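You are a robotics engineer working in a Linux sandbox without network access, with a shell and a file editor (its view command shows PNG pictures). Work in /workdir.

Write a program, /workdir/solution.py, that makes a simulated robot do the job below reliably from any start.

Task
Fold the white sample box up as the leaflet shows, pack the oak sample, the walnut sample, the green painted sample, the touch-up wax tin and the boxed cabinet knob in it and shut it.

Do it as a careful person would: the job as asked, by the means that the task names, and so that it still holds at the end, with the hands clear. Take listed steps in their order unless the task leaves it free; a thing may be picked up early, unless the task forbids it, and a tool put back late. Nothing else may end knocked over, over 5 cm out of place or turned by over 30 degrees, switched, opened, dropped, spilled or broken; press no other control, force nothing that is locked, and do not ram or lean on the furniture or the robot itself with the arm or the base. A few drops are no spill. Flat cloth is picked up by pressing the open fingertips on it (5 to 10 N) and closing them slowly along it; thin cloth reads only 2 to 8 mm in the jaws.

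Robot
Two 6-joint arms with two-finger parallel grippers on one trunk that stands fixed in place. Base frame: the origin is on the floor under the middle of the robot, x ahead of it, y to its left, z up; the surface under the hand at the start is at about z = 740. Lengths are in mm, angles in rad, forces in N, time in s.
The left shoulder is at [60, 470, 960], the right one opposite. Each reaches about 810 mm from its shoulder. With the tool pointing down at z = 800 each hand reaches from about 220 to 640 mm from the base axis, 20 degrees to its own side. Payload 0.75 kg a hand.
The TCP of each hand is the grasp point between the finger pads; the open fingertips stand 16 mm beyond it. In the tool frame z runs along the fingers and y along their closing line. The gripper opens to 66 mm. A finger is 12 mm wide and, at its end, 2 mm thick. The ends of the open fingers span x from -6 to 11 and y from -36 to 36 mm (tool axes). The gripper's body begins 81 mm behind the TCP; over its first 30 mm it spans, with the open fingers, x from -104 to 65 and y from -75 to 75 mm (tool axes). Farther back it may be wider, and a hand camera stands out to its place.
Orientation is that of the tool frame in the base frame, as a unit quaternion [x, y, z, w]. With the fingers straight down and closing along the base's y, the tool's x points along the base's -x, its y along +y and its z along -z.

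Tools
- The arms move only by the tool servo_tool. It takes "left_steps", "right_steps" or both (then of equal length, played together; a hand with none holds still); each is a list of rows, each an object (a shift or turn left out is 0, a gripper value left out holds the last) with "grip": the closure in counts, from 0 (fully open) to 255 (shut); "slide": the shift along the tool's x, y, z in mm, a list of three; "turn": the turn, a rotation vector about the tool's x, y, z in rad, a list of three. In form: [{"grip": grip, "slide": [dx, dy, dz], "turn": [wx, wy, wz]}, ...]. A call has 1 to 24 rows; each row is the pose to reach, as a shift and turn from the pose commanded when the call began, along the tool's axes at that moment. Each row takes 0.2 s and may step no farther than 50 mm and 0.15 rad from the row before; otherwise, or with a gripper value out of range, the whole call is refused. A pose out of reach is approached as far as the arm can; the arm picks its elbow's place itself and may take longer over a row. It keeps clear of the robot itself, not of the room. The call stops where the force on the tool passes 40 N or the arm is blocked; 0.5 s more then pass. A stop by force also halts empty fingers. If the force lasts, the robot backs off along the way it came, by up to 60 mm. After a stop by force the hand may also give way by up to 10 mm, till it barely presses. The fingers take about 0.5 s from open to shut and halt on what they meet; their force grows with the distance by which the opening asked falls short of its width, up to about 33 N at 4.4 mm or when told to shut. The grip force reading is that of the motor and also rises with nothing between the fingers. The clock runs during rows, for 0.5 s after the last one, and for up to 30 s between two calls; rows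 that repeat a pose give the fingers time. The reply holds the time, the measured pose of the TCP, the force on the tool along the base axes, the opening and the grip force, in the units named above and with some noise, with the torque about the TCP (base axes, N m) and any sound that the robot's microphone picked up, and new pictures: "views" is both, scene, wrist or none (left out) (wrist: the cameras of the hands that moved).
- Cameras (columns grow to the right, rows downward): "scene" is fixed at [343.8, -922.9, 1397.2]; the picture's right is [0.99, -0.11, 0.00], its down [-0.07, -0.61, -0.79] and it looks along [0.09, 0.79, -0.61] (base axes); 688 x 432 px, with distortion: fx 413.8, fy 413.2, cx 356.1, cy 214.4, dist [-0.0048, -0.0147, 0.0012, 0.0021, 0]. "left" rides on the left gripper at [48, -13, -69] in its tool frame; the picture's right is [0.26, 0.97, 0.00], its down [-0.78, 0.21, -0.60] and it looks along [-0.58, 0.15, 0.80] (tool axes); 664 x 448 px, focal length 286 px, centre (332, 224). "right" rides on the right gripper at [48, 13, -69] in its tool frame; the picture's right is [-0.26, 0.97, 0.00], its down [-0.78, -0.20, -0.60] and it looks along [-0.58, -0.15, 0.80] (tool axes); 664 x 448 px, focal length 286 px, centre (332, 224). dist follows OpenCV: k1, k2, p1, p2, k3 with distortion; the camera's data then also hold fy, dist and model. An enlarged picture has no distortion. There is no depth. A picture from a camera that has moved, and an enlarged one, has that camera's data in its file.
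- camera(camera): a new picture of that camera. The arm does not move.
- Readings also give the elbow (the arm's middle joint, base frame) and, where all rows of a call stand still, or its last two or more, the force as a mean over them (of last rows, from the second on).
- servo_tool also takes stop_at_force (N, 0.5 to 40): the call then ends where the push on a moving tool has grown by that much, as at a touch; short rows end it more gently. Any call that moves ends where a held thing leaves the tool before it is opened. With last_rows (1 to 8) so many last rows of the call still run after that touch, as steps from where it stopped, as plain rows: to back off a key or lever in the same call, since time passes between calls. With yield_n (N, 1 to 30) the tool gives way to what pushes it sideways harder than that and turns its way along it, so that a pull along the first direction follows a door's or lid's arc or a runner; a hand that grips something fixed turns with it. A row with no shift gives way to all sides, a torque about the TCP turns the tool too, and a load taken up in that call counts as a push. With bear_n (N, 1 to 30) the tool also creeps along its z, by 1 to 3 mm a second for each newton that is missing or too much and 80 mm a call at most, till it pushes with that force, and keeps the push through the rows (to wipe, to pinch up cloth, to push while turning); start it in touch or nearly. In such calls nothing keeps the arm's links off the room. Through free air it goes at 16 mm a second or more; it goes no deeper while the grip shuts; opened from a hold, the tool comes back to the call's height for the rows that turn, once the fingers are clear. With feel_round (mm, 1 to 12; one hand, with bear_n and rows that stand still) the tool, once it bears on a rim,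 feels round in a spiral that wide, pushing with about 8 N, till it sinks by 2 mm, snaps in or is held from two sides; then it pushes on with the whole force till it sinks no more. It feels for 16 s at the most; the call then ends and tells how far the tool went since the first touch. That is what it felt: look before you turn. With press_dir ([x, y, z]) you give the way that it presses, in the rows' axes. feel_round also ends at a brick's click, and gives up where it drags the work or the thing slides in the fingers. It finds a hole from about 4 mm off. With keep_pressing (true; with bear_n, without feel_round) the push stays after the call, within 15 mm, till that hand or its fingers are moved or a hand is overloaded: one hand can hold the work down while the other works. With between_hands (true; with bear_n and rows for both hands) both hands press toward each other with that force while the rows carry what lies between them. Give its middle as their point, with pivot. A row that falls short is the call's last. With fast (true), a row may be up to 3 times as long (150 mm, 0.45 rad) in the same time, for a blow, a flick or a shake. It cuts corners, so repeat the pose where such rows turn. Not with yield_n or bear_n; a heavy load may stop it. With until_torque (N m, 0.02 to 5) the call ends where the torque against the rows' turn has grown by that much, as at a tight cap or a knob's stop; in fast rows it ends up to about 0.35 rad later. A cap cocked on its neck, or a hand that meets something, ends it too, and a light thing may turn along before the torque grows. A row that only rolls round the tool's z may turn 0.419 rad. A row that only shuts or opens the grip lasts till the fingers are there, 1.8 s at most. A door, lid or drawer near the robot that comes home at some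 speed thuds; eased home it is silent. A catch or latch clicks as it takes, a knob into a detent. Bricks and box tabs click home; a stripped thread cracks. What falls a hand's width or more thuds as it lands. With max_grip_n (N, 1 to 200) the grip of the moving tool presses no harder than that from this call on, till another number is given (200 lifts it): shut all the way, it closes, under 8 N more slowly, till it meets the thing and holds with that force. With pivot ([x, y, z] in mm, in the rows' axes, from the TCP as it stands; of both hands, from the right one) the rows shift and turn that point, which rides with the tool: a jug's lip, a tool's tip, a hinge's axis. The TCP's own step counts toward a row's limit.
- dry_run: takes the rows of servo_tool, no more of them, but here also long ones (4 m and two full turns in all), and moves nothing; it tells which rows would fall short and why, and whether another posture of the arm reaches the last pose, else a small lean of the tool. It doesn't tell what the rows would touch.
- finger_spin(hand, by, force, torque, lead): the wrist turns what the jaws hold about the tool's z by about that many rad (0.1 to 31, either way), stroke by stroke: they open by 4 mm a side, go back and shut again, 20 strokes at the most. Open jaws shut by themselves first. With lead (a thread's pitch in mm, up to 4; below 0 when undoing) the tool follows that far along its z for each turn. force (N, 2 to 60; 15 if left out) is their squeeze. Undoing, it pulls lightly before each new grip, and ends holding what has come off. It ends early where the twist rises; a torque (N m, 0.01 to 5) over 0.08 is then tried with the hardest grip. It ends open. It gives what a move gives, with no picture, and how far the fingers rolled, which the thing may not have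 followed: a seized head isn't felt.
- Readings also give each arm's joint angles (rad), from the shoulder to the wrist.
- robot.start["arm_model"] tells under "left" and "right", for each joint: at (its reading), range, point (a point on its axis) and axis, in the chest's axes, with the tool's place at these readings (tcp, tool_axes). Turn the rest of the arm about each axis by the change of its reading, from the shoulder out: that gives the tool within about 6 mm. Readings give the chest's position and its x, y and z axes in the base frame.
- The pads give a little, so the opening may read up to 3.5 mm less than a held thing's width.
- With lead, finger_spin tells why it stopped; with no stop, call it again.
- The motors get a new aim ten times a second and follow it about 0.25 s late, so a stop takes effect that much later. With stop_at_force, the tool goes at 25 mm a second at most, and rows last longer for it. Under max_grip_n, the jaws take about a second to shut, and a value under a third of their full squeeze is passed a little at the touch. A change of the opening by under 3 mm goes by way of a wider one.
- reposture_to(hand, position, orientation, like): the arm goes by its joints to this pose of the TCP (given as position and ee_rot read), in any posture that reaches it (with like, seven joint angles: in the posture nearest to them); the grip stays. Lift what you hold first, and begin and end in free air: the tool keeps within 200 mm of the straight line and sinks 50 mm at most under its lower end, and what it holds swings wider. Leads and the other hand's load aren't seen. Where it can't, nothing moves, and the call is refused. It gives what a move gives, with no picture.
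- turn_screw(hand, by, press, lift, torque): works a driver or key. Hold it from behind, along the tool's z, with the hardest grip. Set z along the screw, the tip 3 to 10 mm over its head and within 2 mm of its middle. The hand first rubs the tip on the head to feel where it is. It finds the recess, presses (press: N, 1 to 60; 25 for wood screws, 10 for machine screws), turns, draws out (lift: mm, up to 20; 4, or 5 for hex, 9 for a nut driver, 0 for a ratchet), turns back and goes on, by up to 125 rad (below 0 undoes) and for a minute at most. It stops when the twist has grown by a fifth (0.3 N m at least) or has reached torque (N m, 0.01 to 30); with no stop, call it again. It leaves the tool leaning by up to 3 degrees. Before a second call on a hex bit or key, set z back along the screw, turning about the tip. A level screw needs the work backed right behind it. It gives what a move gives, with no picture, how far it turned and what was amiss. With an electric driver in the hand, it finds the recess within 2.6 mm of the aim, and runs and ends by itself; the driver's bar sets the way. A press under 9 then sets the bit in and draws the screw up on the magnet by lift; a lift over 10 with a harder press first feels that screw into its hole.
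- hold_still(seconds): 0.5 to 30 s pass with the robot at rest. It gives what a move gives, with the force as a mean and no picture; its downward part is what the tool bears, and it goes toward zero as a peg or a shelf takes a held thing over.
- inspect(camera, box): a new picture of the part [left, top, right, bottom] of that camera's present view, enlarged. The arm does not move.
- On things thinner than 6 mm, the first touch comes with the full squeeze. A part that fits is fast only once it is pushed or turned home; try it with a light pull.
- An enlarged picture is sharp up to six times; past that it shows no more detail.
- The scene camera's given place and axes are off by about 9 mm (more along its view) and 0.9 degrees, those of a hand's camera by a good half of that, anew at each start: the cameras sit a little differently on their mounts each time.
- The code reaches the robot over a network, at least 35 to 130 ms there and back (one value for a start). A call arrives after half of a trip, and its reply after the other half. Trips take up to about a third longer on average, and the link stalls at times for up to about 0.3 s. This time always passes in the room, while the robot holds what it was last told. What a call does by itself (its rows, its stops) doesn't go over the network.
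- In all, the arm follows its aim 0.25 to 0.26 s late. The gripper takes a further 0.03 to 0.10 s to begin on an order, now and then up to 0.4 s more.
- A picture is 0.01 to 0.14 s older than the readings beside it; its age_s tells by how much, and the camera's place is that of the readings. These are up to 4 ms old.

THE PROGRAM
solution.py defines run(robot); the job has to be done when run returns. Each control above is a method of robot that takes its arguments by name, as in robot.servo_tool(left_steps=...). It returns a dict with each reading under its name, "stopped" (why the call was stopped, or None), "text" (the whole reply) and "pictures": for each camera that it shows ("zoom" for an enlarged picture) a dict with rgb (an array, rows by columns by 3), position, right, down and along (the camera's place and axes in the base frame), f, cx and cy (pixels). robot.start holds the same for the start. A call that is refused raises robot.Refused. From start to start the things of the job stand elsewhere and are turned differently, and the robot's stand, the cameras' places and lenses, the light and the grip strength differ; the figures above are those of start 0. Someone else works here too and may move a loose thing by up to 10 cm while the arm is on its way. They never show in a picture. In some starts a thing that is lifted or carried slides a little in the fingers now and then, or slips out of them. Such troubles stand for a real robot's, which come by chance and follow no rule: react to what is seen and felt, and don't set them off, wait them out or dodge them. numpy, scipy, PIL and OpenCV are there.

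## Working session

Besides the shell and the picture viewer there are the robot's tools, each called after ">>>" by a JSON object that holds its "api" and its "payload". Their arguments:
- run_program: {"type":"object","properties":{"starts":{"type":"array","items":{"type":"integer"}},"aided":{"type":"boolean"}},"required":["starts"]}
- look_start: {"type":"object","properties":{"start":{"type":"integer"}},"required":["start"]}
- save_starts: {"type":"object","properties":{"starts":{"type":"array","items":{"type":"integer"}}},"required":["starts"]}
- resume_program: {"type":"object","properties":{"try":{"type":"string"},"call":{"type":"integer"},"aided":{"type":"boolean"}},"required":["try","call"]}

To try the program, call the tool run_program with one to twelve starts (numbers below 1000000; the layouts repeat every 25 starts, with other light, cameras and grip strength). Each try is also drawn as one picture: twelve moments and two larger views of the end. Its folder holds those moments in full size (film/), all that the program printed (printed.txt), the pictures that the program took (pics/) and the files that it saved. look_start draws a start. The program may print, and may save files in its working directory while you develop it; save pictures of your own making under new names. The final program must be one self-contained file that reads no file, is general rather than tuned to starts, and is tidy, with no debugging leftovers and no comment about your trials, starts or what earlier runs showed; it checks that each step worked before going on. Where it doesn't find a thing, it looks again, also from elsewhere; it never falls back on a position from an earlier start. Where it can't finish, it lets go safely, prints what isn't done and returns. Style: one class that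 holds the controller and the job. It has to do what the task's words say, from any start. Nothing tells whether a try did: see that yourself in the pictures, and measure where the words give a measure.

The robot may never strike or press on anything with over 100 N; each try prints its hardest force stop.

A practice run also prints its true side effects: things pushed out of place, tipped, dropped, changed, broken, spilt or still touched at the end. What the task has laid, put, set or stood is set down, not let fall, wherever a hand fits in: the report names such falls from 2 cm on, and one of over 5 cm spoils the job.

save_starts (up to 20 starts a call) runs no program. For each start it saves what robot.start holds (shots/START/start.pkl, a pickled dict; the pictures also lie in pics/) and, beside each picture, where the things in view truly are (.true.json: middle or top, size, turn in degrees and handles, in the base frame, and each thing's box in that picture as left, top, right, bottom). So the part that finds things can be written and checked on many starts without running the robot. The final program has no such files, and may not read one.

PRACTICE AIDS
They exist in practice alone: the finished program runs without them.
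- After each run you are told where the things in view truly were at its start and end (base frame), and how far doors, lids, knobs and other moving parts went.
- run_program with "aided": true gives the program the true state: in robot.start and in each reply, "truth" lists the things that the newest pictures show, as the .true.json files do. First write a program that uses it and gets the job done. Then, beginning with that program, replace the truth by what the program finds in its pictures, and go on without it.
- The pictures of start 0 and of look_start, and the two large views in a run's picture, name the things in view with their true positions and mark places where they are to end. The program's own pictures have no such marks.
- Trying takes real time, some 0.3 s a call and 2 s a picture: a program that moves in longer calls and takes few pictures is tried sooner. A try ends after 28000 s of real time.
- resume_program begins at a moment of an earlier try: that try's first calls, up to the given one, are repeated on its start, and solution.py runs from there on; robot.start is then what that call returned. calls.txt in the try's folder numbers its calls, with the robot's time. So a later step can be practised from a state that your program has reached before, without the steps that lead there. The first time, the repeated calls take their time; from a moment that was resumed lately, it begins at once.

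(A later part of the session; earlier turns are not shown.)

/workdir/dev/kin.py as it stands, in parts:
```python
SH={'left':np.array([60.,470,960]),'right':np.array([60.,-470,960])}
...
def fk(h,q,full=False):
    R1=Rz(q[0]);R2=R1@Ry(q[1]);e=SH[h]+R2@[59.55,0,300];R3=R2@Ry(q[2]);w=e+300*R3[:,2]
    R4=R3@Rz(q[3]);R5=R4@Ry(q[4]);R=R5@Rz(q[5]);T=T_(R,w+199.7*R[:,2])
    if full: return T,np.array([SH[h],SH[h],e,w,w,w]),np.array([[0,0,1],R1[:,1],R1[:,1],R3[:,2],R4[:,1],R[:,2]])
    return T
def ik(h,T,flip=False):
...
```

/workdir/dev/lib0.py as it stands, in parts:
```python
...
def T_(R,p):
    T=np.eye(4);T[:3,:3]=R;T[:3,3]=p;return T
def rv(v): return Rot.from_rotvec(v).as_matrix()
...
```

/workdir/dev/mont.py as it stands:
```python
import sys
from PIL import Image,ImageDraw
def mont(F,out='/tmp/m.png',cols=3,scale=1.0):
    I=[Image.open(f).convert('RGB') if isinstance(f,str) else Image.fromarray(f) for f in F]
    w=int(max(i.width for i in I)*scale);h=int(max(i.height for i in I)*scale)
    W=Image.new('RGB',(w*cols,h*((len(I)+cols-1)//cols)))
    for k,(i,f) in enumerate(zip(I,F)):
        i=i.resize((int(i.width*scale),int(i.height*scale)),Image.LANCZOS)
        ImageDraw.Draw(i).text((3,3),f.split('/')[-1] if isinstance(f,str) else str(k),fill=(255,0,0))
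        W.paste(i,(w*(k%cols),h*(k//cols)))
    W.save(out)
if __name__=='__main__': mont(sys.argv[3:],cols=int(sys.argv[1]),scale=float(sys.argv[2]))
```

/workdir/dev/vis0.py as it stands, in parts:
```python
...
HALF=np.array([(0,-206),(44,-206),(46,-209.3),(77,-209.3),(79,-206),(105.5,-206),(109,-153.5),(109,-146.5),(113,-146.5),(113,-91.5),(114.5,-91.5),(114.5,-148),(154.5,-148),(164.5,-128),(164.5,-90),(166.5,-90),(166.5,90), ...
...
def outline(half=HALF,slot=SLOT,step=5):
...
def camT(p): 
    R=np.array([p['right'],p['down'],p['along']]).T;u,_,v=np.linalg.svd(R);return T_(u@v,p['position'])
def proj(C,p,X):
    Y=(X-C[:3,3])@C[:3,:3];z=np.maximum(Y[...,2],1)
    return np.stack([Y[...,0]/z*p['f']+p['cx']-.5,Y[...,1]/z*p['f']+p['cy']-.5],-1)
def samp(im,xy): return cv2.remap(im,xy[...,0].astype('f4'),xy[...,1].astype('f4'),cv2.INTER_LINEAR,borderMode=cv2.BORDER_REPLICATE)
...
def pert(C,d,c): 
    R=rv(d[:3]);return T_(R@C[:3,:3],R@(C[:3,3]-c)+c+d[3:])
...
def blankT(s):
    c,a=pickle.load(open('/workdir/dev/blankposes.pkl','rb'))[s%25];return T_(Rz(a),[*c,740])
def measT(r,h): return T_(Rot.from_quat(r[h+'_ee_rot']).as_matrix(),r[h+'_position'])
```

```bash
cd /workdir; cat > dev/p0_head.py <<'E'
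"""Folds the flat sample box up, packs the five samples in it and shuts it."""
import cv2
import numpy as np
from scipy.spatial.transform import Rotation

HANDS = ("left", "right")
TABLE = 740.0
UP = np.array([0.0, 0.0, 1.0])

# Arm: shoulders, signs of the joint readings, ranges, servo stiffness (N m/rad), friction (rad).
SHOULDER = {"left": np.array([60.0, 470, 960]), "right": np.array([60.0, -470, 960])}
JOINT_SIGN = {"left": np.array([-1.0, 1, 1, -1, 1, -1]), "right": np.ones(6)}
JOINT_LOW = np.array([-3.0, -1.78, 0.3, -3.0, -1.8, -3.0])
JOINT_HIGH = np.array([3.0, 1.2, 3.05, 3.0, 2.16, 3.0])
STIFFNESS = np.array([43.0, 265, 227, 78, 37, 10.4])
FRICTION = np.array([4.5, 11.0, 9.0, 3.5, 3.5, 6.0]) * 1e-3
TIP = np.array([2.5, 0.0, 16.0])


def unit(v):
    v = np.asarray(v, float)
    return v / np.linalg.norm(v)


def turn(vector):
    return cv2.Rodrigues(np.asarray(vector, float))[0]


def turn_of(matrix):
    return Rotation.from_matrix(matrix).as_rotvec()


def rot_y(a):
    c, s = np.cos(a), np.sin(a)
    return np.array([[c, 0, s], [0, 1, 0], [-s, 0, c]])


def rot_z(a):
    c, s = np.cos(a), np.sin(a)
    return np.array([[c, -s, 0], [s, c, 0], [0, 0, 1]])


def pose(rotation, position):
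    result = np.eye(4)
    result[:3, :3], result[:3, 3] = rotation, position
    return result


def apply(transform, points):
    return np.asarray(points, float) @ transform[:3, :3].T + transform[:3, 3]


def blend(a, b, t):
    rotation = a[:3, :3] @ turn(t * turn_of(a[:3, :3].T @ b[:3, :3]))
    return pose(rotation, (1 - t) * a[:3, 3] + t * b[:3, 3])


def gap(a, b):
    """Distance and angle between two poses."""
    cosine = (np.sum(a[:3, :3] * b[:3, :3]) - 1) / 2
    return np.linalg.norm(a[:3, 3] - b[:3, 3]), np.arccos(np.clip(cosine, -1, 1))


def chain(hand, q):
    """The ideal arm at joint angles q: the TCP's pose, a point on each axis, and the axes."""
    waist = rot_z(q[0])
    elbow = SHOULDER[hand] + waist @ rot_y(q[1]) @ [59.55, 0, 300]
    forearm = waist @ rot_y(q[1] + q[2]) @ rot_z(q[3])
    wrist = elbow + 300 * forearm[:, 2]
    tool = forearm @ rot_y(q[4]) @ rot_z(q[5])
    points = np.array([SHOULDER[hand], SHOULDER[hand], elbow, wrist, wrist, wrist])
    axes = np.array([UP, waist[:, 1], waist[:, 1], forearm[:, 2], forearm[:, 1], tool[:, 2]])
    return pose(tool, wrist + 199.7 * tool[:, 2]), points, axes


def postures(hand, tcp):
    """The ideal arm's joint angles that give this pose of the TCP."""
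    wrist = tcp[:3, 3] - 199.7 * tcp[:3, 2] - SHOULDER[hand]
    upper, crook = np.hypot(59.55, 300), np.arctan2(59.55, 300)
    cosine = (wrist @ wrist - upper ** 2 - 300 ** 2) / (600 * upper)
    if abs(cosine) > 1:
        return []
    bend, waist = np.arccos(cosine), np.arctan2(wrist[1], wrist[0])
    shoulder = (np.arctan2(np.hypot(wrist[0], wrist[1]), wrist[2]) - crook
                - np.arctan2(300 * np.sin(bend), upper + 300 * cosine))
    m = (rot_z(waist) @ rot_y(shoulder + bend + crook)).T @ tcp[:3, :3]
    return [np.array([waist, shoulder, bend + crook, np.arctan2(s * m[1, 2], s * m[0, 2]),
                      s * np.arccos(np.clip(m[2, 2], -1, 1)), np.arctan2(s * m[2, 1], -s * m[2, 0])])
            for s in (1, -1)]


class Unfinished(Exception):
    """A step of the job could not be done."""


E
cat > dev/p1_motion.py <<'E'
class BoxPacker:
    """The controller and the job."""

    def __init__(self, robot):
        self.robot, self.reading = robot, robot.start
        # Per arm: joint offsets, turn and shift of its base, turn and shift of its camera.
        self.errors = {hand: np.zeros(18) for hand in HANDS}
        self.aim, self.sent, self.lead, self.bias, self.push = {}, {}, {}, {}, {}
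        self.opening = {hand: self.reading[hand + "_opening"] for hand in HANDS}
        for hand in HANDS:
            self.take_over(hand)
        self.box = np.eye(4)

    # ------------------------------------------------------------------ arms

    def read_tcp(self, hand):
        return pose(Rotation.from_quat(self.reading[hand + "_ee_rot"]).as_matrix(),
                    self.reading[hand + "_position"])

    def read_joints(self, hand):
        """The joint readings, refined with the finer reading of the TCP's pose."""
        q = np.delete(self.reading[hand + "_joint angles"], 2) * JOINT_SIGN[hand]
        tcp, points, axes = chain(hand, q)
        read = self.read_tcp(hand)
        jacobian = np.hstack([np.cross(axes, tcp[:3, 3] - points) / 0.12, axes / 8e-4]).T
        miss = np.r_[(read[:3, 3] - tcp[:3, 3]) / 0.12, turn_of(read[:3, :3] @ tcp[:3, :3].T) / 8e-4]
        return q + np.linalg.solve(jacobian.T @ jacobian + np.eye(6) / 6e-4 ** 2, jacobian.T @ miss)

    def take_over(self, hand):
        """Begins the record of what the arm is told at the place where it is."""
        self.aim[hand] = self.read_joints(hand)
        self.sent[hand] = chain(hand, self.aim[hand])[0]
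        self.lead[hand], self.bias[hand], self.push[hand] = np.zeros(6), np.zeros(6), np.zeros(3)

    @staticmethod
    def base_error(hand, errors):
        rotation = turn(errors[6:9])
        return pose(rotation, SHOULDER[hand] - rotation @ SHOULDER[hand] + errors[9:12])

    def tip_at(self, hand, q, errors=None):
        """The true pose of the point between the fingertips at the joint readings q."""
        errors = self.errors[hand] if errors is None else errors
        return self.base_error(hand, errors) @ chain(hand, q + errors[:6])[0] @ pose(np.eye(3), TIP)

    def tip(self, hand):
        return self.tip_at(hand, self.read_joints(hand))

    def solve(self, hand, tip, near=None):
        """The joint readings that put the fingertips at a pose, or None."""
        errors = self.errors[hand]
        tcp = np.linalg.inv(self.base_error(hand, errors)) @ tip @ pose(np.eye(3), -TIP)
        options = [(q - errors[:6] + np.pi) % (2 * np.pi) - np.pi for q in postures(hand, tcp)]
        if not options:
            return None
        q = options[0] if near is None else min(options, key=lambda q: np.abs(q - near).sum())
        return q if np.all(q > JOINT_LOW) and np.all(q < JOINT_HIGH) else None

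    def play(self, tracks, views="none", **options):
        """Plays rows of (joint angles, opening, force at the tip), leading each joint by its friction."""
        commands = {}
        for hand, track in tracks.items():
            commands[hand] = [(self.sent[hand], self.opening[hand])]
            for q, opening, force in track:
                self.lead[hand] = np.clip(self.lead[hand] + 6 * (q - self.aim[hand]), -FRICTION, FRICTION)
                tcp, points, axes = chain(hand, q)
                strain = np.cross(axes, apply(tcp, TIP) - points) @ force / 1000 / STIFFNESS
                commands[hand].append((chain(hand, q + self.lead[hand] + self.bias[hand] + strain)[0], opening))
                self.aim[hand], self.opening[hand], self.push[hand] = q, opening, force
        rows = []
        for i in range(1, len(commands[hand])):
            steps = [gap(c[i - 1][0], c[i][0]) for c in commands.values()]
            parts = 1 + int(max(max(length / 49, angle / 0.147) for length, angle in steps))
            rows += [{hand: (blend(c[i - 1][0], c[i][0], k / parts), c[i][1]) for hand, c in commands.items()}
                     for k in range(1, parts + 1)]
        while rows:
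            count = 1
            while count < min(24, len(rows)) and all(gap(self.sent[h], rows[count][h][0])[1] < 2.5 for h in tracks):
                count += 1
            batch, rows = rows[:count], rows[count:]
            steps = {}
            for hand in tracks:
                back = np.linalg.inv(self.sent[hand])
                steps[hand + "_steps"] = [
                    {"slide": (back @ tcp)[:3, 3].tolist(), "turn": turn_of((back @ tcp)[:3, :3]).tolist(),
                     "grip": int(np.clip(round(255 * (1 - opening / 66)), 0, 255))}
                    for tcp, opening in (row[hand] for row in batch)]
                self.sent[hand] = batch[-1][hand][0]
            self.reading = self.robot.servo_tool(views="none" if rows else views, **steps, **options)
            if self.reading["stopped"]:
                print("STOPPED", self.reading["stopped"])
                for hand in tracks:
                    self.take_over(hand)
                return False
        return True

    def move(self, ways, speed=60, **options):
        """Takes the fingertips along straight lines through points of (pose, opening, force)."""
        state = {h: (self.tip_at(h, self.aim[h]), self.opening[h], self.push[h]) for h in ways}
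        tracks = {hand: [] for hand in ways}
        for goals in zip(*ways.values()):
            goals = dict(zip(ways, goals))
            count = 1
            for hand, (tip, opening, force) in goals.items():
                length, angle = gap(state[hand][0], tip)
                count = max(count, round(length / speed / 0.2), round(angle / min(0.12, speed / 600)),
                            round(abs(opening - state[hand][1]) / max(speed, 40) / 0.3))
            for hand, (tip, opening, force) in goals.items():
                for t in np.arange(1, count + 1) / count:
                    near = tracks[hand][-1][0] if tracks[hand] else self.aim[hand]
                    q = self.solve(hand, blend(state[hand][0], tip, t), near)
                    if q is None:
                        raise Unfinished(f"the {hand} hand cannot reach {tip[:3, 3].round()}")
                    tracks[hand].append((q, (1 - t) * state[hand][1] + t * opening,
                                         (1 - t) * state[hand][2] + t * np.asarray(force, float)))
                state[hand] = (tip, opening, np.asarray(force, float))
        return self.play(tracks, **options)

    def swing(self, goals, **options):
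        """Takes the hands by their joints to points of (pose, opening, force), in free air."""
        ends = {hand: self.solve(hand, goal[0]) for hand, goal in goals.items()}
        if any(q is None for q in ends.values()):
            raise Unfinished("a hand cannot reach")
        count = 2
        for hand, q in ends.items():
            tips = [self.tip_at(hand, p) for p in np.linspace(self.aim[hand], q, 9)]
            length, angle = 8 * np.max([gap(a, b) for a, b in zip(tips, tips[1:])], axis=0)
            count = max(count, int(length / 42) + 1, int(angle / 0.135) + 1)
        shares = np.r_[np.arange(1, count) / count, 1 - 0.25 / count, 1]
        return self.play({hand: [(self.aim[hand] + t * (q - self.aim[hand]), goals[hand][1], np.zeros(3))
                                 for t in shares] for hand, q in ends.items()}, **options)

    def settle(self, *hands, within=0.8):
        """Brings hands that are in free air to their aims, and learns how their joints lag."""
        for _ in range(4):
            astray = [h for h in hands if gap(self.tip(h), self.tip_at(h, self.aim[h]))[0] > within]
            if not astray:
                break
            for hand in astray:
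                miss = self.aim[hand] - self.read_joints(hand)
                miss[np.abs(miss) < [8e-4, 8e-4, 1e-3, 3e-3, 3e-3, 6e-3]] = 0
                lead = np.where(miss != 0, np.sign(miss) * FRICTION, self.lead[hand])
                self.bias[hand] += np.clip(np.where(lead == self.lead[hand], 0.8, 0.3) * miss, -0.008, 0.008)
                self.lead[hand] = lead
            self.play({h: [(self.aim[h], self.opening[h], self.push[h])] for h in astray})

    def at(self, place, fingers, across, opening=0.0, force=(0, 0, 0)):
        """A point of a way, from the box's frame: the tip's place, the tool's z and y, opening, force."""
        z = unit(fingers)
        x = unit(np.cross(across, z))
        return self.box @ pose(np.array([x, np.cross(z, x), z]).T, place), opening, self.box[:3, :3] @ force

E
cat > dev/p8_dev.py <<'E'

import pickle, json, os, time
np.set_printoptions(precision=1, suppress=True, linewidth=200)
SHORT={'left side':'LS','right side':'RS','left front ear':'LFE','right front ear':'RFE','left back ear':'LBE','right back ear':'RBE','front wall':'FW','wall top':'WT','inner wall':'IW','back wall':'BW','lid':'LID','left lid wing':'LW','right lid wing':'RW','lid flap':'FLAP'}
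class Dev(BoxPacker):
    def __init__(self,robot):
        super().__init__(robot);self.out=open('notes.txt','w');self.n=0;self.truth={};self.scene=None
    def note(self,*a): print(*a,file=self.out,flush=True)
    def local(self,h): return apply(np.linalg.inv(self.box),self.tip(h)[:3,3])
    def snap(self,tag,centre=(0,0,40),size=190,update=False):
        if self.scene is None: self.scene=self.robot.start['pictures'].get('scene') or self.robot.camera(camera='scene')['pictures']['scene']
        sc=self.scene;c=apply(self.box,centre)-sc['position'];z=c@sc['along'];u=c@sc['right']/z*sc['f']+sc['cx'];v=c@sc['down']/z*sc['f']+sc['cy'];w=size/z*sc['f']
        r=self.robot.inspect(camera='scene',box=[int(max(0,u-w)),int(max(0,v-w)),int(min(688,u+w)),int(min(432,v+w))])
        self.n+=1;cv2.imwrite('s%03d_%s.jpg'%(self.n,tag.replace(' ','_')),r['pictures']['zoom']['rgb'][...,::-1])
        T={t['name'].replace('white sample box','').strip():t for t in r.get('truth',[])};self.truth=T
        b=T.get('',{})
        self.note(self.n,tag,'t%.0f'%self.reading['time_s'],'L',self.local('left'),self.reading['left_opening'],'R',self.local('right'),self.reading['right_opening'],'|',str([b.get('centre'),b.get('yaw'),b.get('tilt')]).replace('.0',''),' '.join('%s%d'%(s,T[k]['now']) for k,s in SHORT.items() if k in T and T[k]['now']!=0))
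        if update: self.true_box()
    def true_box(self):
        T=self.truth;M={'left side':(-111.5,0),'right side':(111.5,0),'front wall':(0,-91.5),'back wall':(0,91.5)}
        X=np.array([(0,0)]+[M[k] for k in M if k in T]);Y=np.array([T['']['centre'][:2]]+[T[k]['pivot'][:2] for k in M if k in T])
        x=X-X.mean(0);y=Y-Y.mean(0);a=np.radians(T['']['yaw'])
        a=np.arctan2((x[:,0]*y[:,1]-x[:,1]*y[:,0]).sum()+4000*np.sin(a),(x*y).sum()+4000*np.cos(a))
        self.box=pose(rot_z(a),[*(Y.mean(0)-rot_z(a)[:2,:2]@X.mean(0)),TABLE])
E
cat > /tmp/e.py <<'E'
exec(open('/workdir/dev/vis0.py').read())
from scipy.optimize import least_squares
np.set_printoptions(precision=2)
out=pickle.load(open('/tmp/fits.pkl','rb'))
H=HALF.copy();H[26:30]=[(120.1,156.6),(131.3,166.6),(141.6,180.6),(154.5,205.3)]
P,N,I,F=outline();P[I==len(HALF)]+=N[I==len(HALF)]*.53;P[I==len(HALF)+2]+=N[I==len(HALF)+2]*.21;P[I==28]+=N[I==28]*.8;P[I==27]+=N[I==27]*.5
cal={}
for (s,h),V in out.items():
    B=blankT(s);X=P@B[:3,:3].T+B[:3,3]
    for v in V:
        T=measT(v['r'],h);v['q']=ik(h,T);v['M']=np.linalg.inv(T)@v['C0'];v['k']=np.abs(v['res'])<1.5
    M=np.mean([v['M'] for v in V],0)
    def model(v,x): return pert(fk(h,v['q']+x[:6]),x[6:12],SH[h])@T_(rv(x[12:15]),x[15:18])@M
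    sig=np.array([.05]*6+[.005]*3+[3]*3+[.01]*3+[4]*3)
    def f(z): return np.concatenate([((proj(model(v,z*sig),v['p'],X[v['good']])-v['y'][v['good']])*v['n'][v['good']]).sum(1)[v['k']] for v in V]+[z*2])
    for k in range(2):
      o=least_squares(f,np.zeros(18),loss='soft_l1');x=o.x*sig
      print(s,h,'rms %.2f'%np.sqrt(np.mean(o.fun**2)),np.degrees(x[:9]),x[9:12],np.degrees(x[12:15]),x[15:],(T_(rv(x[12:15]),x[15:18])@M)[:3,3])
      if k==0: cal[s,h]=x
      sig[6:12]=0
    print(repr(M.round(4).tolist()))
pickle.dump(cal,open('dev/cal0.pkl','wb'))
E
python3 /tmp/e.py
```

```text
13 right rms 0.48 [ 0.11  0.56 -0.13 -0.27 -0.9   3.82  0.11 -0.42  0.  ] [-2.98  0.2  -1.17] [-0.3   0.4   0.05] [3.68 0.98 2.37] [ 50.97  12.87 -67.25]
13 right rms 0.62 [ 0.26  0.16  0.13 -0.3  -0.96  3.96  0.   -0.    0.  ] [-0. -0.  0.] [-0.18  0.34  0.05] [3.95 1.38 2.33] [ 51.32  13.42 -67.21]
[[-0.2557, -0.7756, -0.5771, 47.7908], [0.9667, -0.2055, -0.1523, 12.2131], [-0.0005, -0.5968, 0.8024, -69.2171], [0.0, 0.0, 0.0, 1.0]]
13 left rms 0.52 [ 2.18  0.28 -0.29 -5.9   0.95 -0.49 -0.26 -0.29  0.01] [ 0.85  3.64 -0.11] [-0.32 -0.33 -0.02] [ 2.6   0.87 -2.93] [ 50.76 -12.03 -71.82]
13 left rms 0.93 [ 2.51 -0.4   0.18 -5.83  0.82 -0.33 -0.   -0.    0.  ] [0. 0. 0.] [-0.31 -0.49 -0.01] [ 2.77  0.54 -2.26] [ 51.12 -12.34 -71.02]
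[[0.256, -0.7758, -0.5768, 47.7541], [0.9667, 0.2053, 0.153, -12.5029], [-0.0003, -0.5967, 0.8025, -69.2473], [0.0, 0.0, 0.0, 1.0]]
10 right rms 0.53 [-1.01 -0.22  0.07  3.05 -0.6  -1.    0.19  0.21 -0.01] [-1.88 -2.5  -1.78] [ 0.1   0.1  -0.03] [1.78 1.6  4.07] [ 49.78  14.36 -65.25]
10 right rms 0.83 [-1.01 -0.48  0.6   3.2  -0.64 -1.05  0.   -0.   -0.  ] [ 0. -0.  0.] [ 0.01 -0.13 -0.03] [2.69 1.27 5.54] [ 50.97  13.91 -63.59]
[[-0.2581, -0.7751, -0.5767, 48.1194], [0.9661, -0.2071, -0.154, 12.6673], [-0.0001, -0.5969, 0.8023, -69.2461], [0.0, 0.0, 0.0, 1.0]]
10 left rms 0.57 [ 0.13  0.    0.64 -0.17 -0.98  3.1   0.26 -0.25  0.  ] [-0.25 -0.76  2.71] [-0.01  0.17  0.05] [-5.41  0.74  7.24] [ 41.91 -11.95 -62.27]
10 left rms 0.84 [ 0.23 -0.1   0.54 -0.03 -0.79  3.07 -0.    0.    0.  ] [0. 0. 0.] [-0.03  0.16  0.05] [-5.64  0.37  5.9 ] [ 41.69 -12.35 -63.6 ]
[[0.2543, -0.7765, -0.5765, 47.5165], [0.9671, 0.2042, 0.1516, -12.7214], [0.0, -0.5961, 0.8029, -69.3702], [0.0, 0.0, 0.0, 1.0]]
0 right rms 0.39 [ 0.45 -0.21  0.25 -1.65  0.35 -5.61 -0.17  0.09  0.  ] [ 2.39  1.35 -0.39] [ 0.08  0.06 -0.06] [ 5.11  3.73 -2.31] [ 52.63  16.69 -71.52]
0 right rms 0.46 [ 0.36  0.37 -0.31 -1.68  0.46 -5.7  -0.   -0.    0.  ] [-0.  0.  0.] [ 0.1   0.14 -0.06] [ 4.79  3.72 -2.46] [ 52.21  16.7  -71.74]
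[[-0.2554, -0.7755, -0.5774, 47.5749], [0.9668, -0.2048, -0.1525, 12.9089], [0.0, -0.5972, 0.8021, -69.1756], [0.0, 0.0, 0.0, 1.0]]
```

```bash
cd /workdir; cat > /tmp/a.py <<'E'
exec(open('/workdir/dev/vis0.py').read())
ims=[]
for s in (0,4,7,13,14,15,17,21,24,20,1,6):
  J=pickle.load(open(f'shots/{s}/start.pkl','rb'))['pictures']['scene']
  y,x=np.meshgrid(np.arange(700,-700,-2.5),np.arange(950,50,-2.5))
  for z in(740,):
    P=np.stack([x,y,z+0*x],-1)
    o=samp(J['rgb'],proj(camT(J),J,P))
    for k in range(100,1000,100): cv2.line(o,(0,int((950-k)/2.5)),(2000,int((950-k)/2.5)),(0,0,255),1);cv2.putText(o,str(k),(0,int((950-k)/2.5)),0,.4,(255,255,0))
    c=J['position']
    for xx in(150,200):
        k=c[0]+(xx-c[0])*(c[2]-740)/(c[2]-833);cv2.line(o,(0,int((950-k)/2.5)),(2000,int((950-k)/2.5)),(255,0,0),1)
    ims.append(o)
mont(ims,cols=3)
E
python3 /tmp/a.py
```

```text
(no output)
```

View /tmp/m.png

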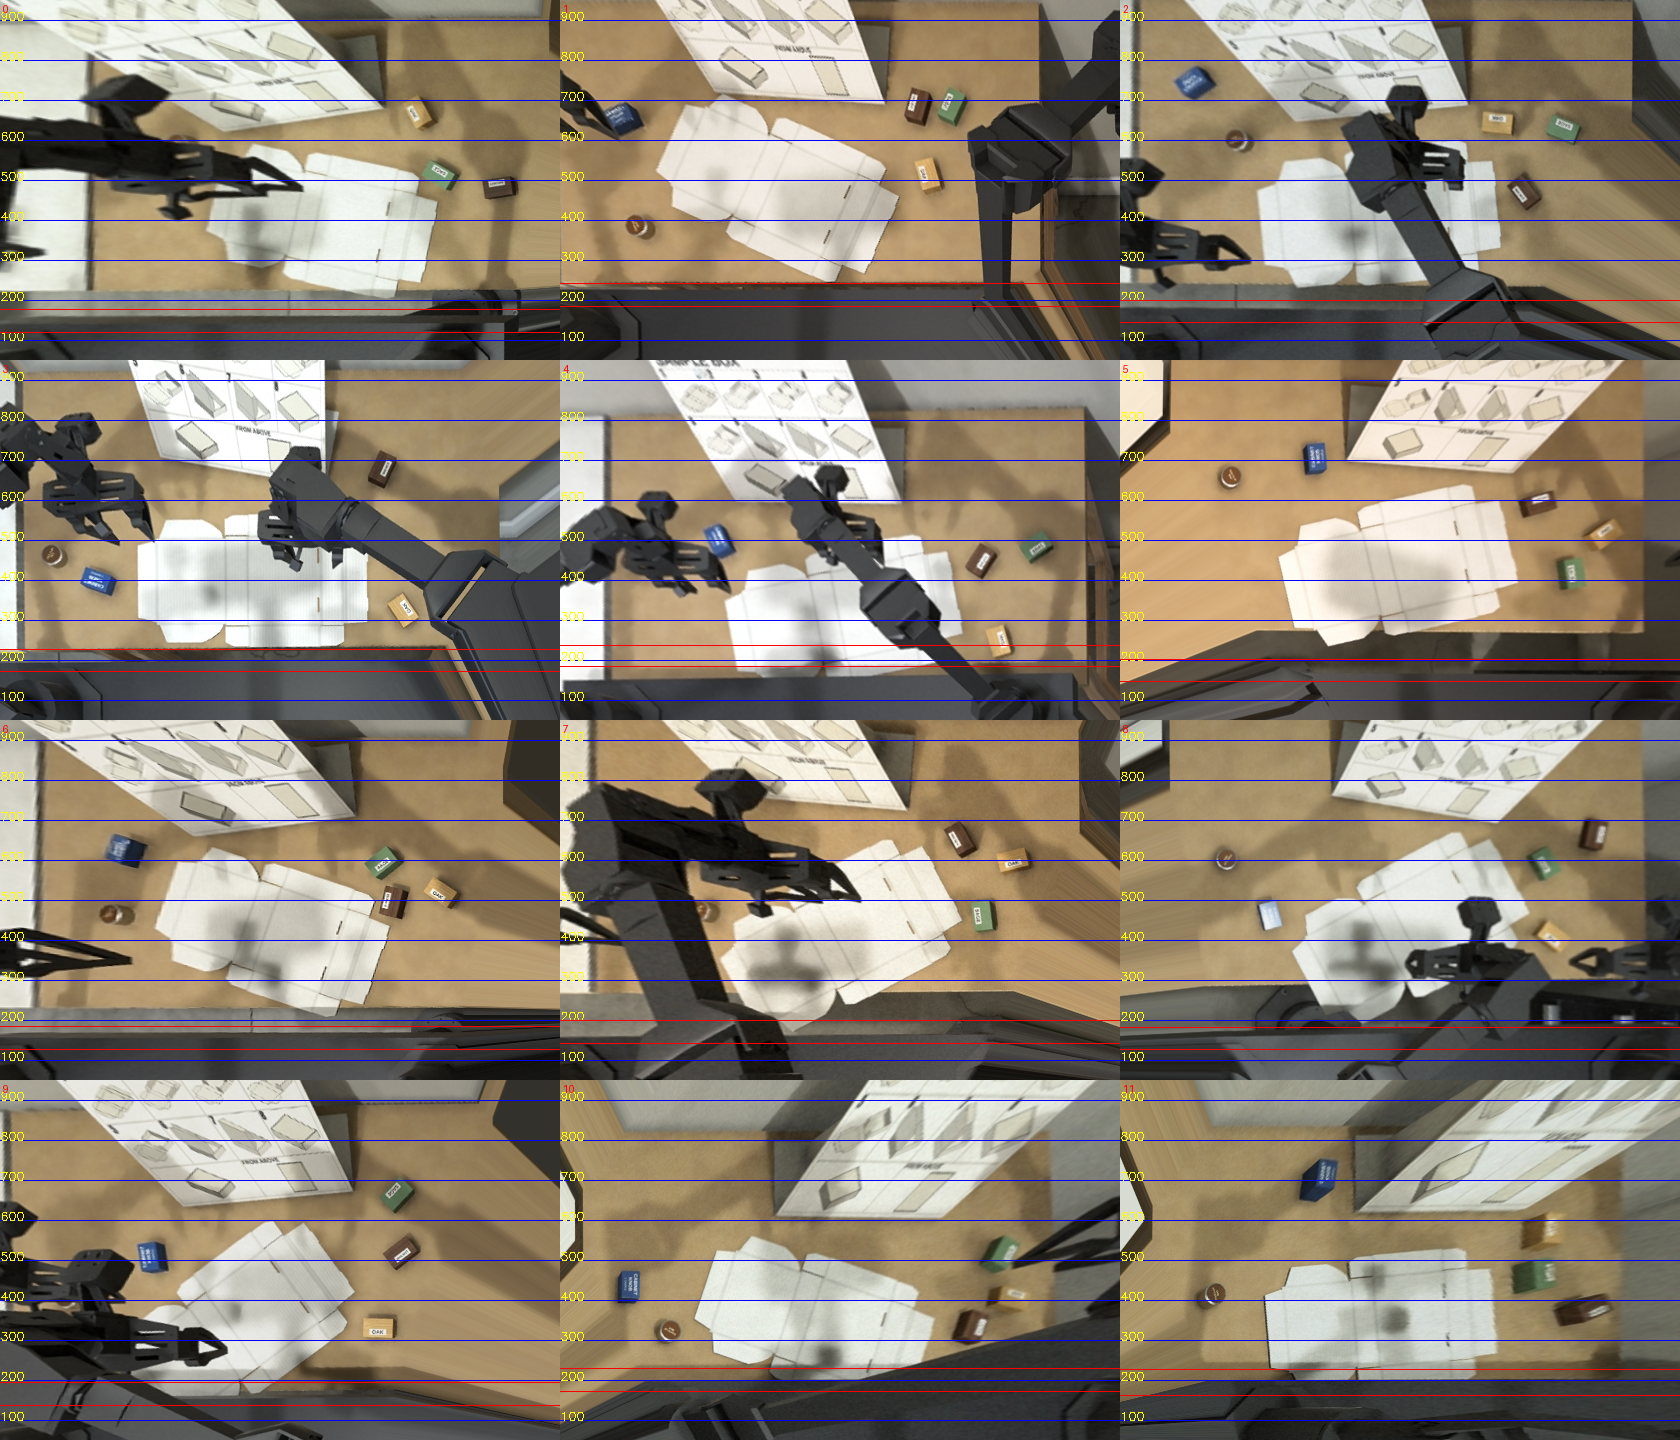

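```bash
cd /workdir; cat > dev/mk.sh <<'E'
#!/bin/bash
# dev build: parts + experiment on stdin
cd /workdir; cat dev/p[0-8]*.py > solution.py; cat >> solution.py; python3 -c "import ast;ast.parse(open('solution.py').read())"
E
cat > dev/show.sh <<'E'
#!/bin/bash
# show.sh cols scale [glob]
cd /workdir; d=${D:-$(ls -d runs/* | tail -1)}; [ -z "$Q" ] && cat $d/notes.txt; python3 dev/mont.py ${1:-4} ${2:-0.6} $(eval ls $d/${3:-s*.jpg})
E
chmod +x dev/*.sh
python3 - <<'E' > dev/p7_cal.py
import pickle
print('\nCAL0='+repr({k:v.round(5).tolist() for k,v in pickle.load(open('dev/cal0.pkl','rb')).items()}))
E
dev/mk.sh <<'E'
def lean(du,dv): return [np.tan(np.radians(du)),np.tan(np.radians(dv)),-1]
def run(robot):
    s=Dev(robot)
    for h in HANDS: s.errors[h]=np.array(CAL0[13,h])
    s.box=pose(rot_z(0),[401.9,-25.7,740])
    L=lambda z,f=0:s.at((-20,70,z),lean(12,-20),(1,.7,0),10,(0,0,-f))
    R=lambda v,z,f=(0,0,0):s.at((0,v,z),lean(0,35),(0,1,0),0,f)
    s.swing({'left':L(100),'right':R(-215,100)});s.snap('a',(0,-100,40))
    s.move({'left':[L(15)],'right':[R(-215,15)]});s.snap('b',(0,-100,40));s.settle(*HANDS);s.snap('c',(0,-100,40))
    s.move({'left':[L(3),L(3,8)],'right':[R(-215,1),R(-215,1,(0,0,-3))]},speed=30);s.snap('d',(0,-150,20),100)
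    for v in(-208,-204,-200,-195,-188):
        s.move({'right':[R(v,1,(0,0,-1))]},speed=20);s.snap('e',(0,-150,20),100)
    for v,z in((-188,6),(-185,15),(-180,25),(-165,35),(-215,35)):
        s.move({'right':[R(v,z)]},speed=20);s.snap('f',(0,-150,20),100)
E
```

```text
(no output)
```

>>> {"api": "run_program", "payload": {"starts": [13], "aided": true}}

```text
start 13: the program ran to its end; ended at 22 s after 31 calls; force stops 0; side effects: sample box is still touched; picture: runs/007_start13/film.png
truly, at the start (base frame, mm): white sample box middle [402.0, -26.0, 741.0], turned 0.0 degrees; oak sample middle [318.0, -321.0, 749.0], turned 34.0 degrees; white sample box inside top [402.0, -24.0, 743.0], turned 0.0 degrees; walnut sample middle [674.0, -273.0, 749.0], turned -25.0 degrees; green painted sample middle [477.0, -297.0, 749.0], turned 20.0 degrees; touch-up wax tin middle [464.0, 543.0, 750.0], turned -27.0 degrees; boxed cabinet knob middle [399.0, 433.0, 752.0], turned 70.0 degrees; white sample box left front ear middle [263.0, -143.0, 741.0], turned to -0.0 degrees (shut 90.0, open 0.0); white sample box front wall middle [402.0, -145.0, 741.0], turned to -0.0 degrees (shut 90.0, open 0.0); white sample box wall top middle [402.0, -176.0, 741.0], turned to -0.0 degrees (shut 90.0, open 0.0); white sample box lid middle [402.0, 208.0, 741.0], turned to 0.0 degrees (shut 90.0, open 0.0); white sample box inner wall middle [402.0, -206.0, 741.0], turned to -0.0 degrees (shut 90.0, open 0.0); white sample box left lid wing middle [274.0, 211.0, 741.0], turned to 0.0 degrees (shut 90.0, open 0.0); white sample box left side middle [263.0, -26.0, 741.0], turned to 0.0 degrees (shut 90.0, open 0.0); white sample box back wall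 middle [402.0, 94.0, 741.0], turned to -0.0 degrees (shut 90.0, open 0.0); white sample box lid flap middle [402.0, 317.0, 741.0], turned to 0.0 degrees (shut 90.0, open 0.0)
truly, at the end (base frame, mm): white sample box middle [402.0, -25.0, 741.0], turned 0.0 degrees; oak sample middle [318.0, -321.0, 749.0], turned 34.0 degrees; white sample box inside top [402.0, -23.0, 743.0], turned 0.0 degrees; walnut sample middle [674.0, -273.0, 749.0], turned -25.0 degrees; green painted sample middle [477.0, -297.0, 749.0], turned 20.0 degrees; touch-up wax tin middle [464.0, 543.0, 750.0], turned -27.0 degrees; boxed cabinet knob middle [399.0, 433.0, 752.0], turned 70.0 degrees; white sample box back wall middle [402.0, 95.0, 741.0], turned to 0.0 degrees (shut 90.0, open 0.0); white sample box inner wall middle [403.0, -205.0, 742.0], turned to -0.0 degrees (shut 90.0, open 0.0); white sample box wall top middle [403.0, -175.0, 742.0], turned to 0.0 degrees (shut 90.0, open 0.0); white sample box front wall middle [403.0, -144.0, 742.0], turned to -0.0 degrees (shut 90.0, open 0.0); white sample box left back ear middle [263.0, 92.0, 742.0], turned to 0.0 degrees (shut 90.0, open 0.0); white sample box left side middle [263.0, -25.0, 742.0], turned to 0.0 degrees (shut 90.0, open 0.0); white sample box lid middle [401.0, 209.0, 742.0], turned to -0.0 degrees (shut 90.0, open 0.0); white sample box right back ear middle [541.0, 93.0, 742.0], turned to 0.0 degrees (shut 90.0, open 0.0); white sample box right side middle [541.0, -24.0, 742.0], turned to 0.0 degrees (shut 90.0, open 0.0)
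truly, parts that move: white sample box left front ear turns from 90 (shut) to 0 (open) degrees: -0 at the start, -0 to -0 on the way, -0 at the end; white sample box front wall turns from 90 (shut) to 0 (open) degrees: -0 at the start, -0 to 0.2 on the way, -0 at the end; white sample box wall top turns from 90 (shut) to 0 (open) degrees: -0 at the start, -0 to 0.1 on the way, 0 at the end; white sample box lid turns from 90 (shut) to 0 (open) degrees: 0 at the start, 0 to 0 on the way, -0 at the end; white sample box inner wall turns from 90 (shut) to 0 (open) degrees: -0 at the start, -0 to -0 on the way, -0 at the end; white sample box left lid wing turns from 90 (shut) to 0 (open) degrees: 0 at the start, 0 to 0 on the way, 0 at the end; white sample box left side turns from 90 (shut) to 0 (open) degrees: 0 at the start, 0 to 0 on the way, 0 at the end; white sample box back wall turns from 90 (shut) to 0 (open) degrees: -0 at the start, -0 to -0 on the way, 0 at the end
```

```bash
cd /workdir; dev/show.sh 4 0.6
```

```text
1 a t3 L [-19.9  71.3  96.7] 10.3 R [  -1.4 -212.8   99.6] 0.0 | [[402, -26, 741], 0, 0] 
2 b t5 L [-21.4  71.6  11. ] 10.3 R [  -1.4 -211.7   14.8] 0.0 | [[402, -26, 741], 0, 0] 
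3 c t8 L [-20.   70.2  14.8] 10.3 R [   1.  -215.8   15. ] 0.0 | [[402, -26, 741], 0, 0] 
4 d t9 L [-20.   70.3   6. ] 10.5 R [   0.8 -215.4   -0.4] 0.0 | [[402, -26, 741], 0, 0] 
5 e t10 L [-20.   70.3   5.9] 10.3 R [   1.3 -208.1    0.5] 0.0 | [[402, -26, 741], 0, 0] 
6 e t11 L [-20.   70.4   5.9] 10.5 R [   1.9 -206.6    0.6] 0.0 | [[402, -26, 741], 0, 0] 
7 e t12 L [-20.1  70.4   5.9] 10.5 R [   4.6 -206.5   -0.1] 0.0 | [[402, -26, 741], 0, 0] 
8 e t13 L [-20.2  70.7   5.8] 10.5 R [   6.8 -206.2   -0.2] 0.0 | [[402, -25, 741], 0, 0] 
9 e t14 L [-20.1  71.3   5.7] 10.5 R [  10.8 -205.4   -0.4] 0.0 | [[402, -25, 741], 0, 0] 
10 f t14 L [-20.1  71.4   5.7] 10.5 R [   8.7 -204.5    2.8] 0.0 | [[402, -25, 741], 0, 0] 
11 f t16 L [-20.1  71.3   5.7] 10.3 R [  -0.7 -186.6   14.2] 0.0 | [[402, -25, 741], 0, 0] 
12 f t17 L [-20.1  71.3   5.7] 10.3 R [   1.6 -180.1   25.4] 0.0 | [[402, -25, 741], 0, 0] 
13 f t18 L [-20.1  71.3   5.7] 10.3 R [   1.9 -166.5   34.9] 0.0 | [[402, -25, 741], 0, 0] 
14 f t22 L [-20.1  71.3   5.7] 10.3 R [  -0.6 -215.    34.3] 0.0 | [[402, -25, 741], 0, 0] 
```

View /tmp/m.png

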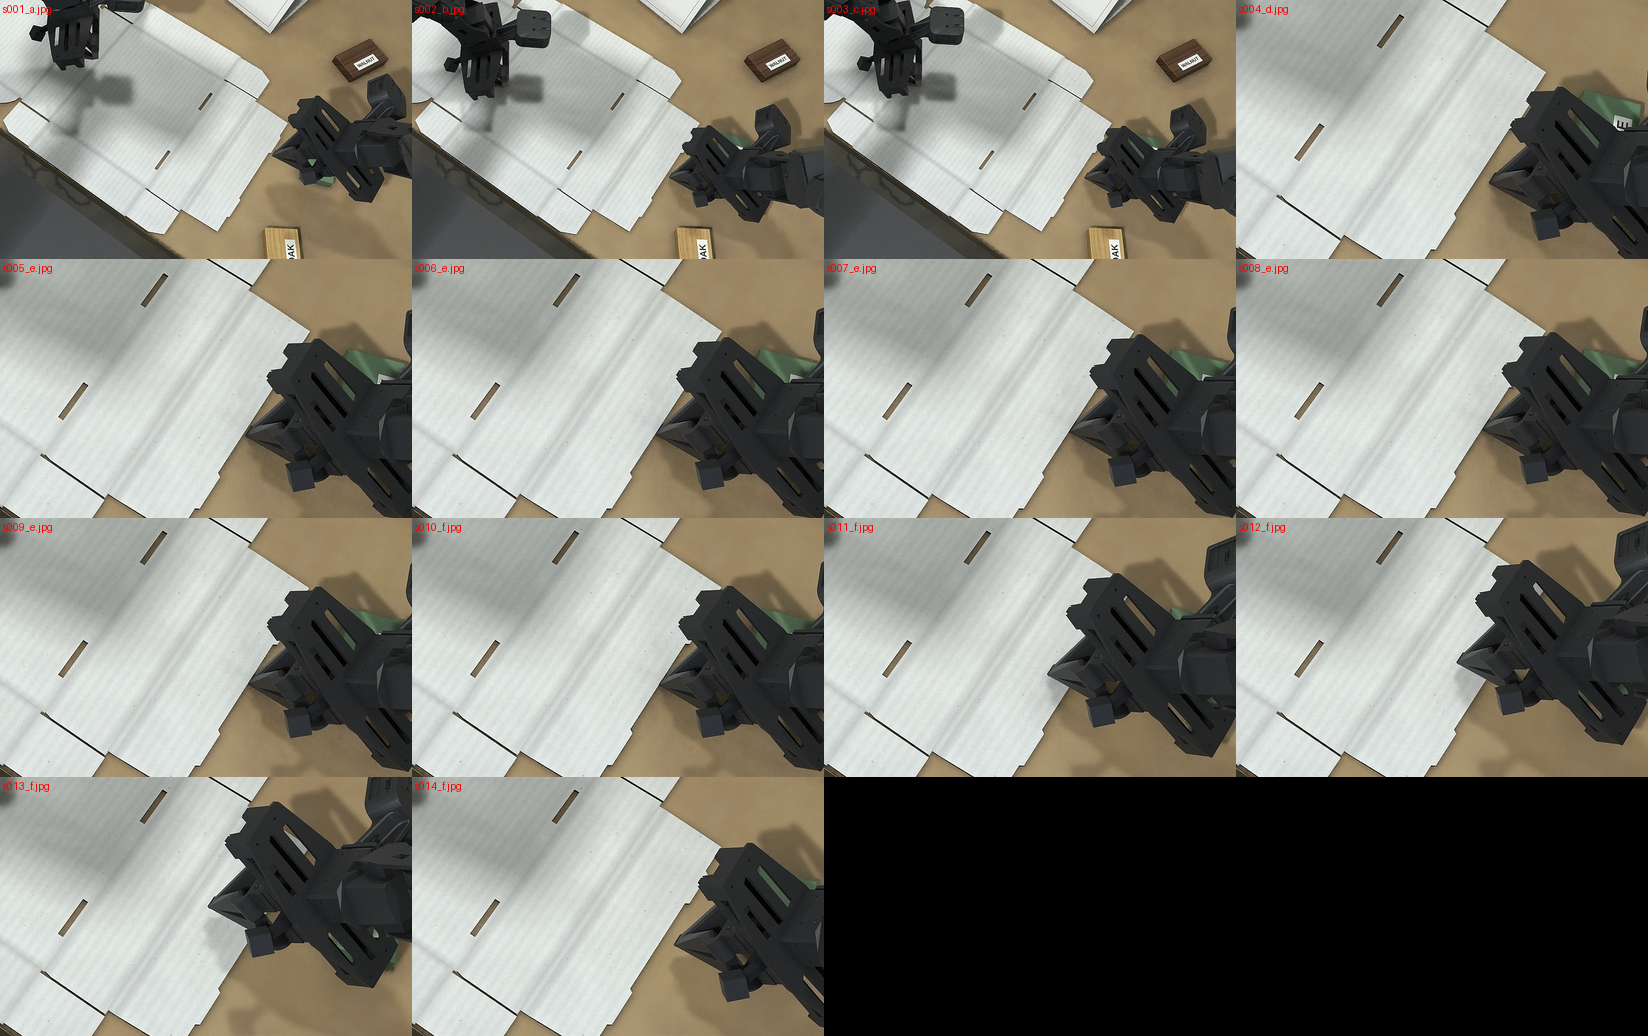

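```bash
cd /workdir; cat >> dev/p8_dev.py <<'E'
def lean(du,dv): return unit([np.tan(np.radians(du)),np.tan(np.radians(dv)),-1])
def off(pt,x=0,y=0,z=0): return (pt[0]@pose(np.eye(3),[-x,-y,-z]),)+tuple(pt[1:])
E
dev/mk.sh <<'E'
def run(robot):
    s=Dev(robot)
    for h in HANDS: s.errors[h]=np.array(CAL0[13,h])
    s.box=pose(rot_z(0),[401.9,-25.7,740])
    L=lambda z,f=0:s.at((-20,70,z),lean(12,-20),(1,.7,0),10,(0,0,-f))
    R=lambda v,z,f=(0,0,0):off(s.at((0,v,z),lean(0,tilt),(0,1,0),50,f),y=-25)
    tilt=10
    s.swing({'left':L(100),'right':R(-215,100)})
    s.move({'left':[L(15)],'right':[R(-215,15)]});s.settle(*HANDS)
    s.move({'left':[L(5),L(5,12)]})
    for tilt in (10,30,48):
        s.move({'right':[R(-220,15),R(-213,10)]});s.settle('right')
        s.move({'right':[R(-213,1),R(-213,1,(0,0,-3))]},speed=20);s.snap('down%d'%tilt,(0,-170,20),80)
        s.move({'right':[R(-206,1,(0,0,-2)),R(-206,1,(0,3,-2)),R(-206,1,(0,5,-1))]},speed=20);s.snap('push',(0,-170,20),80)
        for v,z in((-206,4),(-205,10),(-201,20)):
            s.move({'right':[R(v,z,(0,4,0))]},speed=10);s.snap('lift',(0,-170,20),80)
        s.move({'right':[R(-220,25)]});s.snap('free',(0,-170,20),80)
E
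```

```text
(no output)
```

>>> {"api": "run_program", "payload": {"starts": [13], "aided": true}}

```text
start 13: the program ran to its end; ended at 39 s after 52 calls; force stops 0; side effects: sample box is still touched; picture: runs/008_start13/film.png
truly, at the start (base frame, mm): white sample box middle [402.0, -26.0, 741.0], turned 0.0 degrees; oak sample middle [318.0, -321.0, 749.0], turned 34.0 degrees; white sample box inside top [402.0, -24.0, 743.0], turned 0.0 degrees; walnut sample middle [674.0, -273.0, 749.0], turned -25.0 degrees; green painted sample middle [477.0, -297.0, 749.0], turned 20.0 degrees; touch-up wax tin middle [464.0, 543.0, 750.0], turned -27.0 degrees; boxed cabinet knob middle [399.0, 433.0, 752.0], turned 70.0 degrees; white sample box left front ear middle [263.0, -143.0, 741.0], turned to -0.0 degrees (shut 90.0, open 0.0); white sample box front wall middle [402.0, -145.0, 741.0], turned to -0.0 degrees (shut 90.0, open 0.0); white sample box wall top middle [402.0, -176.0, 741.0], turned to -0.0 degrees (shut 90.0, open 0.0); white sample box lid middle [402.0, 208.0, 741.0], turned to 0.0 degrees (shut 90.0, open 0.0); white sample box inner wall middle [402.0, -206.0, 741.0], turned to -0.0 degrees (shut 90.0, open 0.0); white sample box left lid wing middle [274.0, 211.0, 741.0], turned to 0.0 degrees (shut 90.0, open 0.0); white sample box left side middle [263.0, -26.0, 741.0], turned to 0.0 degrees (shut 90.0, open 0.0); white sample box back wall middle [402.0, 94.0, 741.0], turned to -0.0 degrees (shut 90.0, open 0.0); white sample box lid flap middle [402.0, 317.0, 741.0], turned to 0.0 degrees (shut 90.0, open 0.0)
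truly, at the end (base frame, mm): white sample box middle [402.0, -25.0, 741.0], turned 0.0 degrees; oak sample middle [318.0, -321.0, 749.0], turned 34.0 degrees; white sample box inside top [402.0, -23.0, 743.0], turned 0.0 degrees; walnut sample middle [674.0, -273.0, 749.0], turned -25.0 degrees; green painted sample middle [477.0, -297.0, 749.0], turned 20.0 degrees; touch-up wax tin middle [464.0, 543.0, 750.0], turned -27.0 degrees; boxed cabinet knob middle [399.0, 433.0, 752.0], turned 70.0 degrees; white sample box back wall middle [402.0, 94.0, 741.0], turned to 0.1 degrees (shut 90.0, open 0.0); white sample box inner wall middle [401.0, -205.0, 742.0], turned to 0.7 degrees (shut 90.0, open 0.0); white sample box wall top middle [401.0, -175.0, 742.0], turned to 0.6 degrees (shut 90.0, open 0.0); white sample box front wall middle [401.0, -144.0, 741.0], turned to -0.0 degrees (shut 90.0, open 0.0); white sample box left back ear middle [263.0, 93.0, 742.0], turned to 0.2 degrees (shut 90.0, open 0.0); white sample box left side middle [263.0, -24.0, 742.0], turned to 0.1 degrees (shut 90.0, open 0.0); white sample box lid middle [402.0, 208.0, 742.0], turned to -0.1 degrees (shut 90.0, open 0.0); white sample box right back ear middle [541.0, 92.0, 742.0], turned to 0.2 degrees (shut 90.0, open 0.0); white sample box right front ear middle [540.0, -143.0, 742.0], turned to -0.0 degrees (shut 90.0, open 0.0)
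truly, parts that move: white sample box left front ear turns from 90 (shut) to 0 (open) degrees: -0 at the start, -0 to -0 on the way, -0 at the end; white sample box front wall turns from 90 (shut) to 0 (open) degrees: -0 at the start, -0 to 6.4 on the way, -0 at the end; white sample box wall top turns from 90 (shut) to 0 (open) degrees: -0 at the start, -0 to 4.9 on the way, 0.6 at the end; white sample box lid turns from 90 (shut) to 0 (open) degrees: 0 at the start, -0.1 to 0 on the way, -0.1 at the end; white sample box inner wall turns from 90 (shut) to 0 (open) degrees: -0 at the start, -0 to 4.3 on the way, 0.7 at the end; white sample box left lid wing turns from 90 (shut) to 0 (open) degrees: 0 at the start, 0 to 0 on the way, 0 at the end; white sample box left side turns from 90 (shut) to 0 (open) degrees: 0 at the start, 0 to 0.1 on the way, 0.1 at the end; white sample box back wall turns from 90 (shut) to 0 (open) degrees: -0 at the start, -0 to 0.1 on the way, 0.1 at the end
```

```bash
cd /workdir; dev/show.sh 6 0.45
```

```text
1 down10 t13 L [-21.2  71.5   5.6] 10.5 R [  -0.1 -187.6    4.5] 49.9 | [[402, -26, 741], 0, 0] 
2 push t14 L [-21.2  71.7   5.5] 10.5 R [  -2.  -180.3    4.6] 51.0 | [[402, -26, 741], 0, 0] 
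3 lift t15 L [-21.1  71.6   5.5] 10.5 R [  -2.  -180.1    6.3] 51.1 | [[402, -26, 741], 0, 0] FW1
4 lift t17 L [-21.1  71.6   5.5] 10.5 R [  -2.3 -179.9   11.9] 51.1 | [[402, -26, 741], 0, 0] FW2 WT1 IW1
5 lift t18 L [-21.1  71.6   5.5] 10.3 R [  -5.8 -163.1   25.8] 49.9 | [[402, -26, 741], 0, 0] FW0 WT1 IW1
6 free t19 L [-21.1  71.6   5.5] 10.3 R [   0.9 -195.6   28.7] 49.9 | [[402, -26, 741], 0, 0] FW0 WT1 IW1
7 down30 t22 L [-21.   71.6   5.5] 10.3 R [  -0.6 -189.8   12.3] 49.9 | [[402, -26, 741], 0, 0] FW0 WT1 IW1
8 push t23 L [-21.2  71.9   5.5] 10.3 R [  -3.  -182.3   12.7] 51.1 | [[402, -25, 741], 0, 0] LBE0 FW0 WT0 IW1 BW0
9 lift t24 L [-21.1  72.    5.6] 10.3 R [  -3.3 -182.    15. ] 51.1 | [[402, -25, 741], 0, 0] LS0 LBE0 FW1 WT0 IW1 BW0
10 lift t26 L [-21.1  72.    5.6] 10.3 R [  -3.1 -181.8   21.5] 50.9 | [[402, -25, 741], 0, 0] LS0 LBE0 FW3 WT1 IW1 BW0
11 lift t27 L [-21.1  72.1   5.6] 10.3 R [  -2.6 -179.7   31.2] 51.0 | [[402, -25, 741], 0, 0] LS0 LBE0 FW6 WT4 IW4 BW0
12 free t28 L [-21.1  72.    5.6] 10.3 R [  -1.4 -197.9   37.6] 49.9 | [[402, -25, 741], 0, 0] LS0 LBE0 RBE0 WT0 IW0 BW0 LID0
13 down48 t33 L [-21.   72.    5.6] 10.3 R [   0.6 -196.9   19. ] 49.5 | [[402, -25, 741], 0, 0] LS0 LBE0 RBE0 WT0 IW0 BW0 LID0
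14 push t34 L [-20.9  72.4   5.5] 10.3 R [  -1.7 -187.6   19.3] 50.4 | [[402, -25, 741], 0, 0] LS0 LBE0 WT0 IW0 BW0
15 lift t35 L [-20.9  72.4   5.7] 10.3 R [  -1.9 -187.6   22.1] 50.5 | [[402, -25, 741], 0, 0] LS0 LBE0 FW1 WT0 IW0 BW0
16 lift t36 L [-20.9  72.4   5.7] 10.3 R [  -1.7 -187.    28.4] 50.5 | [[402, -25, 741], 0, 0] LS0 LBE0 FW3 WT1 IW1 BW0
17 lift t38 L [-20.9  72.4   5.7] 10.3 R [  -1.8 -185.7   37.6] 50.5 | [[402, -25, 741], 0, 0] LS0 LBE0 RBE0 FW5 WT4 IW3 BW0
18 free t39 L [-20.9  72.4   5.7] 10.3 R [  -0.2 -204.7   43.2] 49.9 | [[402, -25, 741], 0, 0] LS0 LBE0 RBE0 WT0 IW0 BW0 LID0
```

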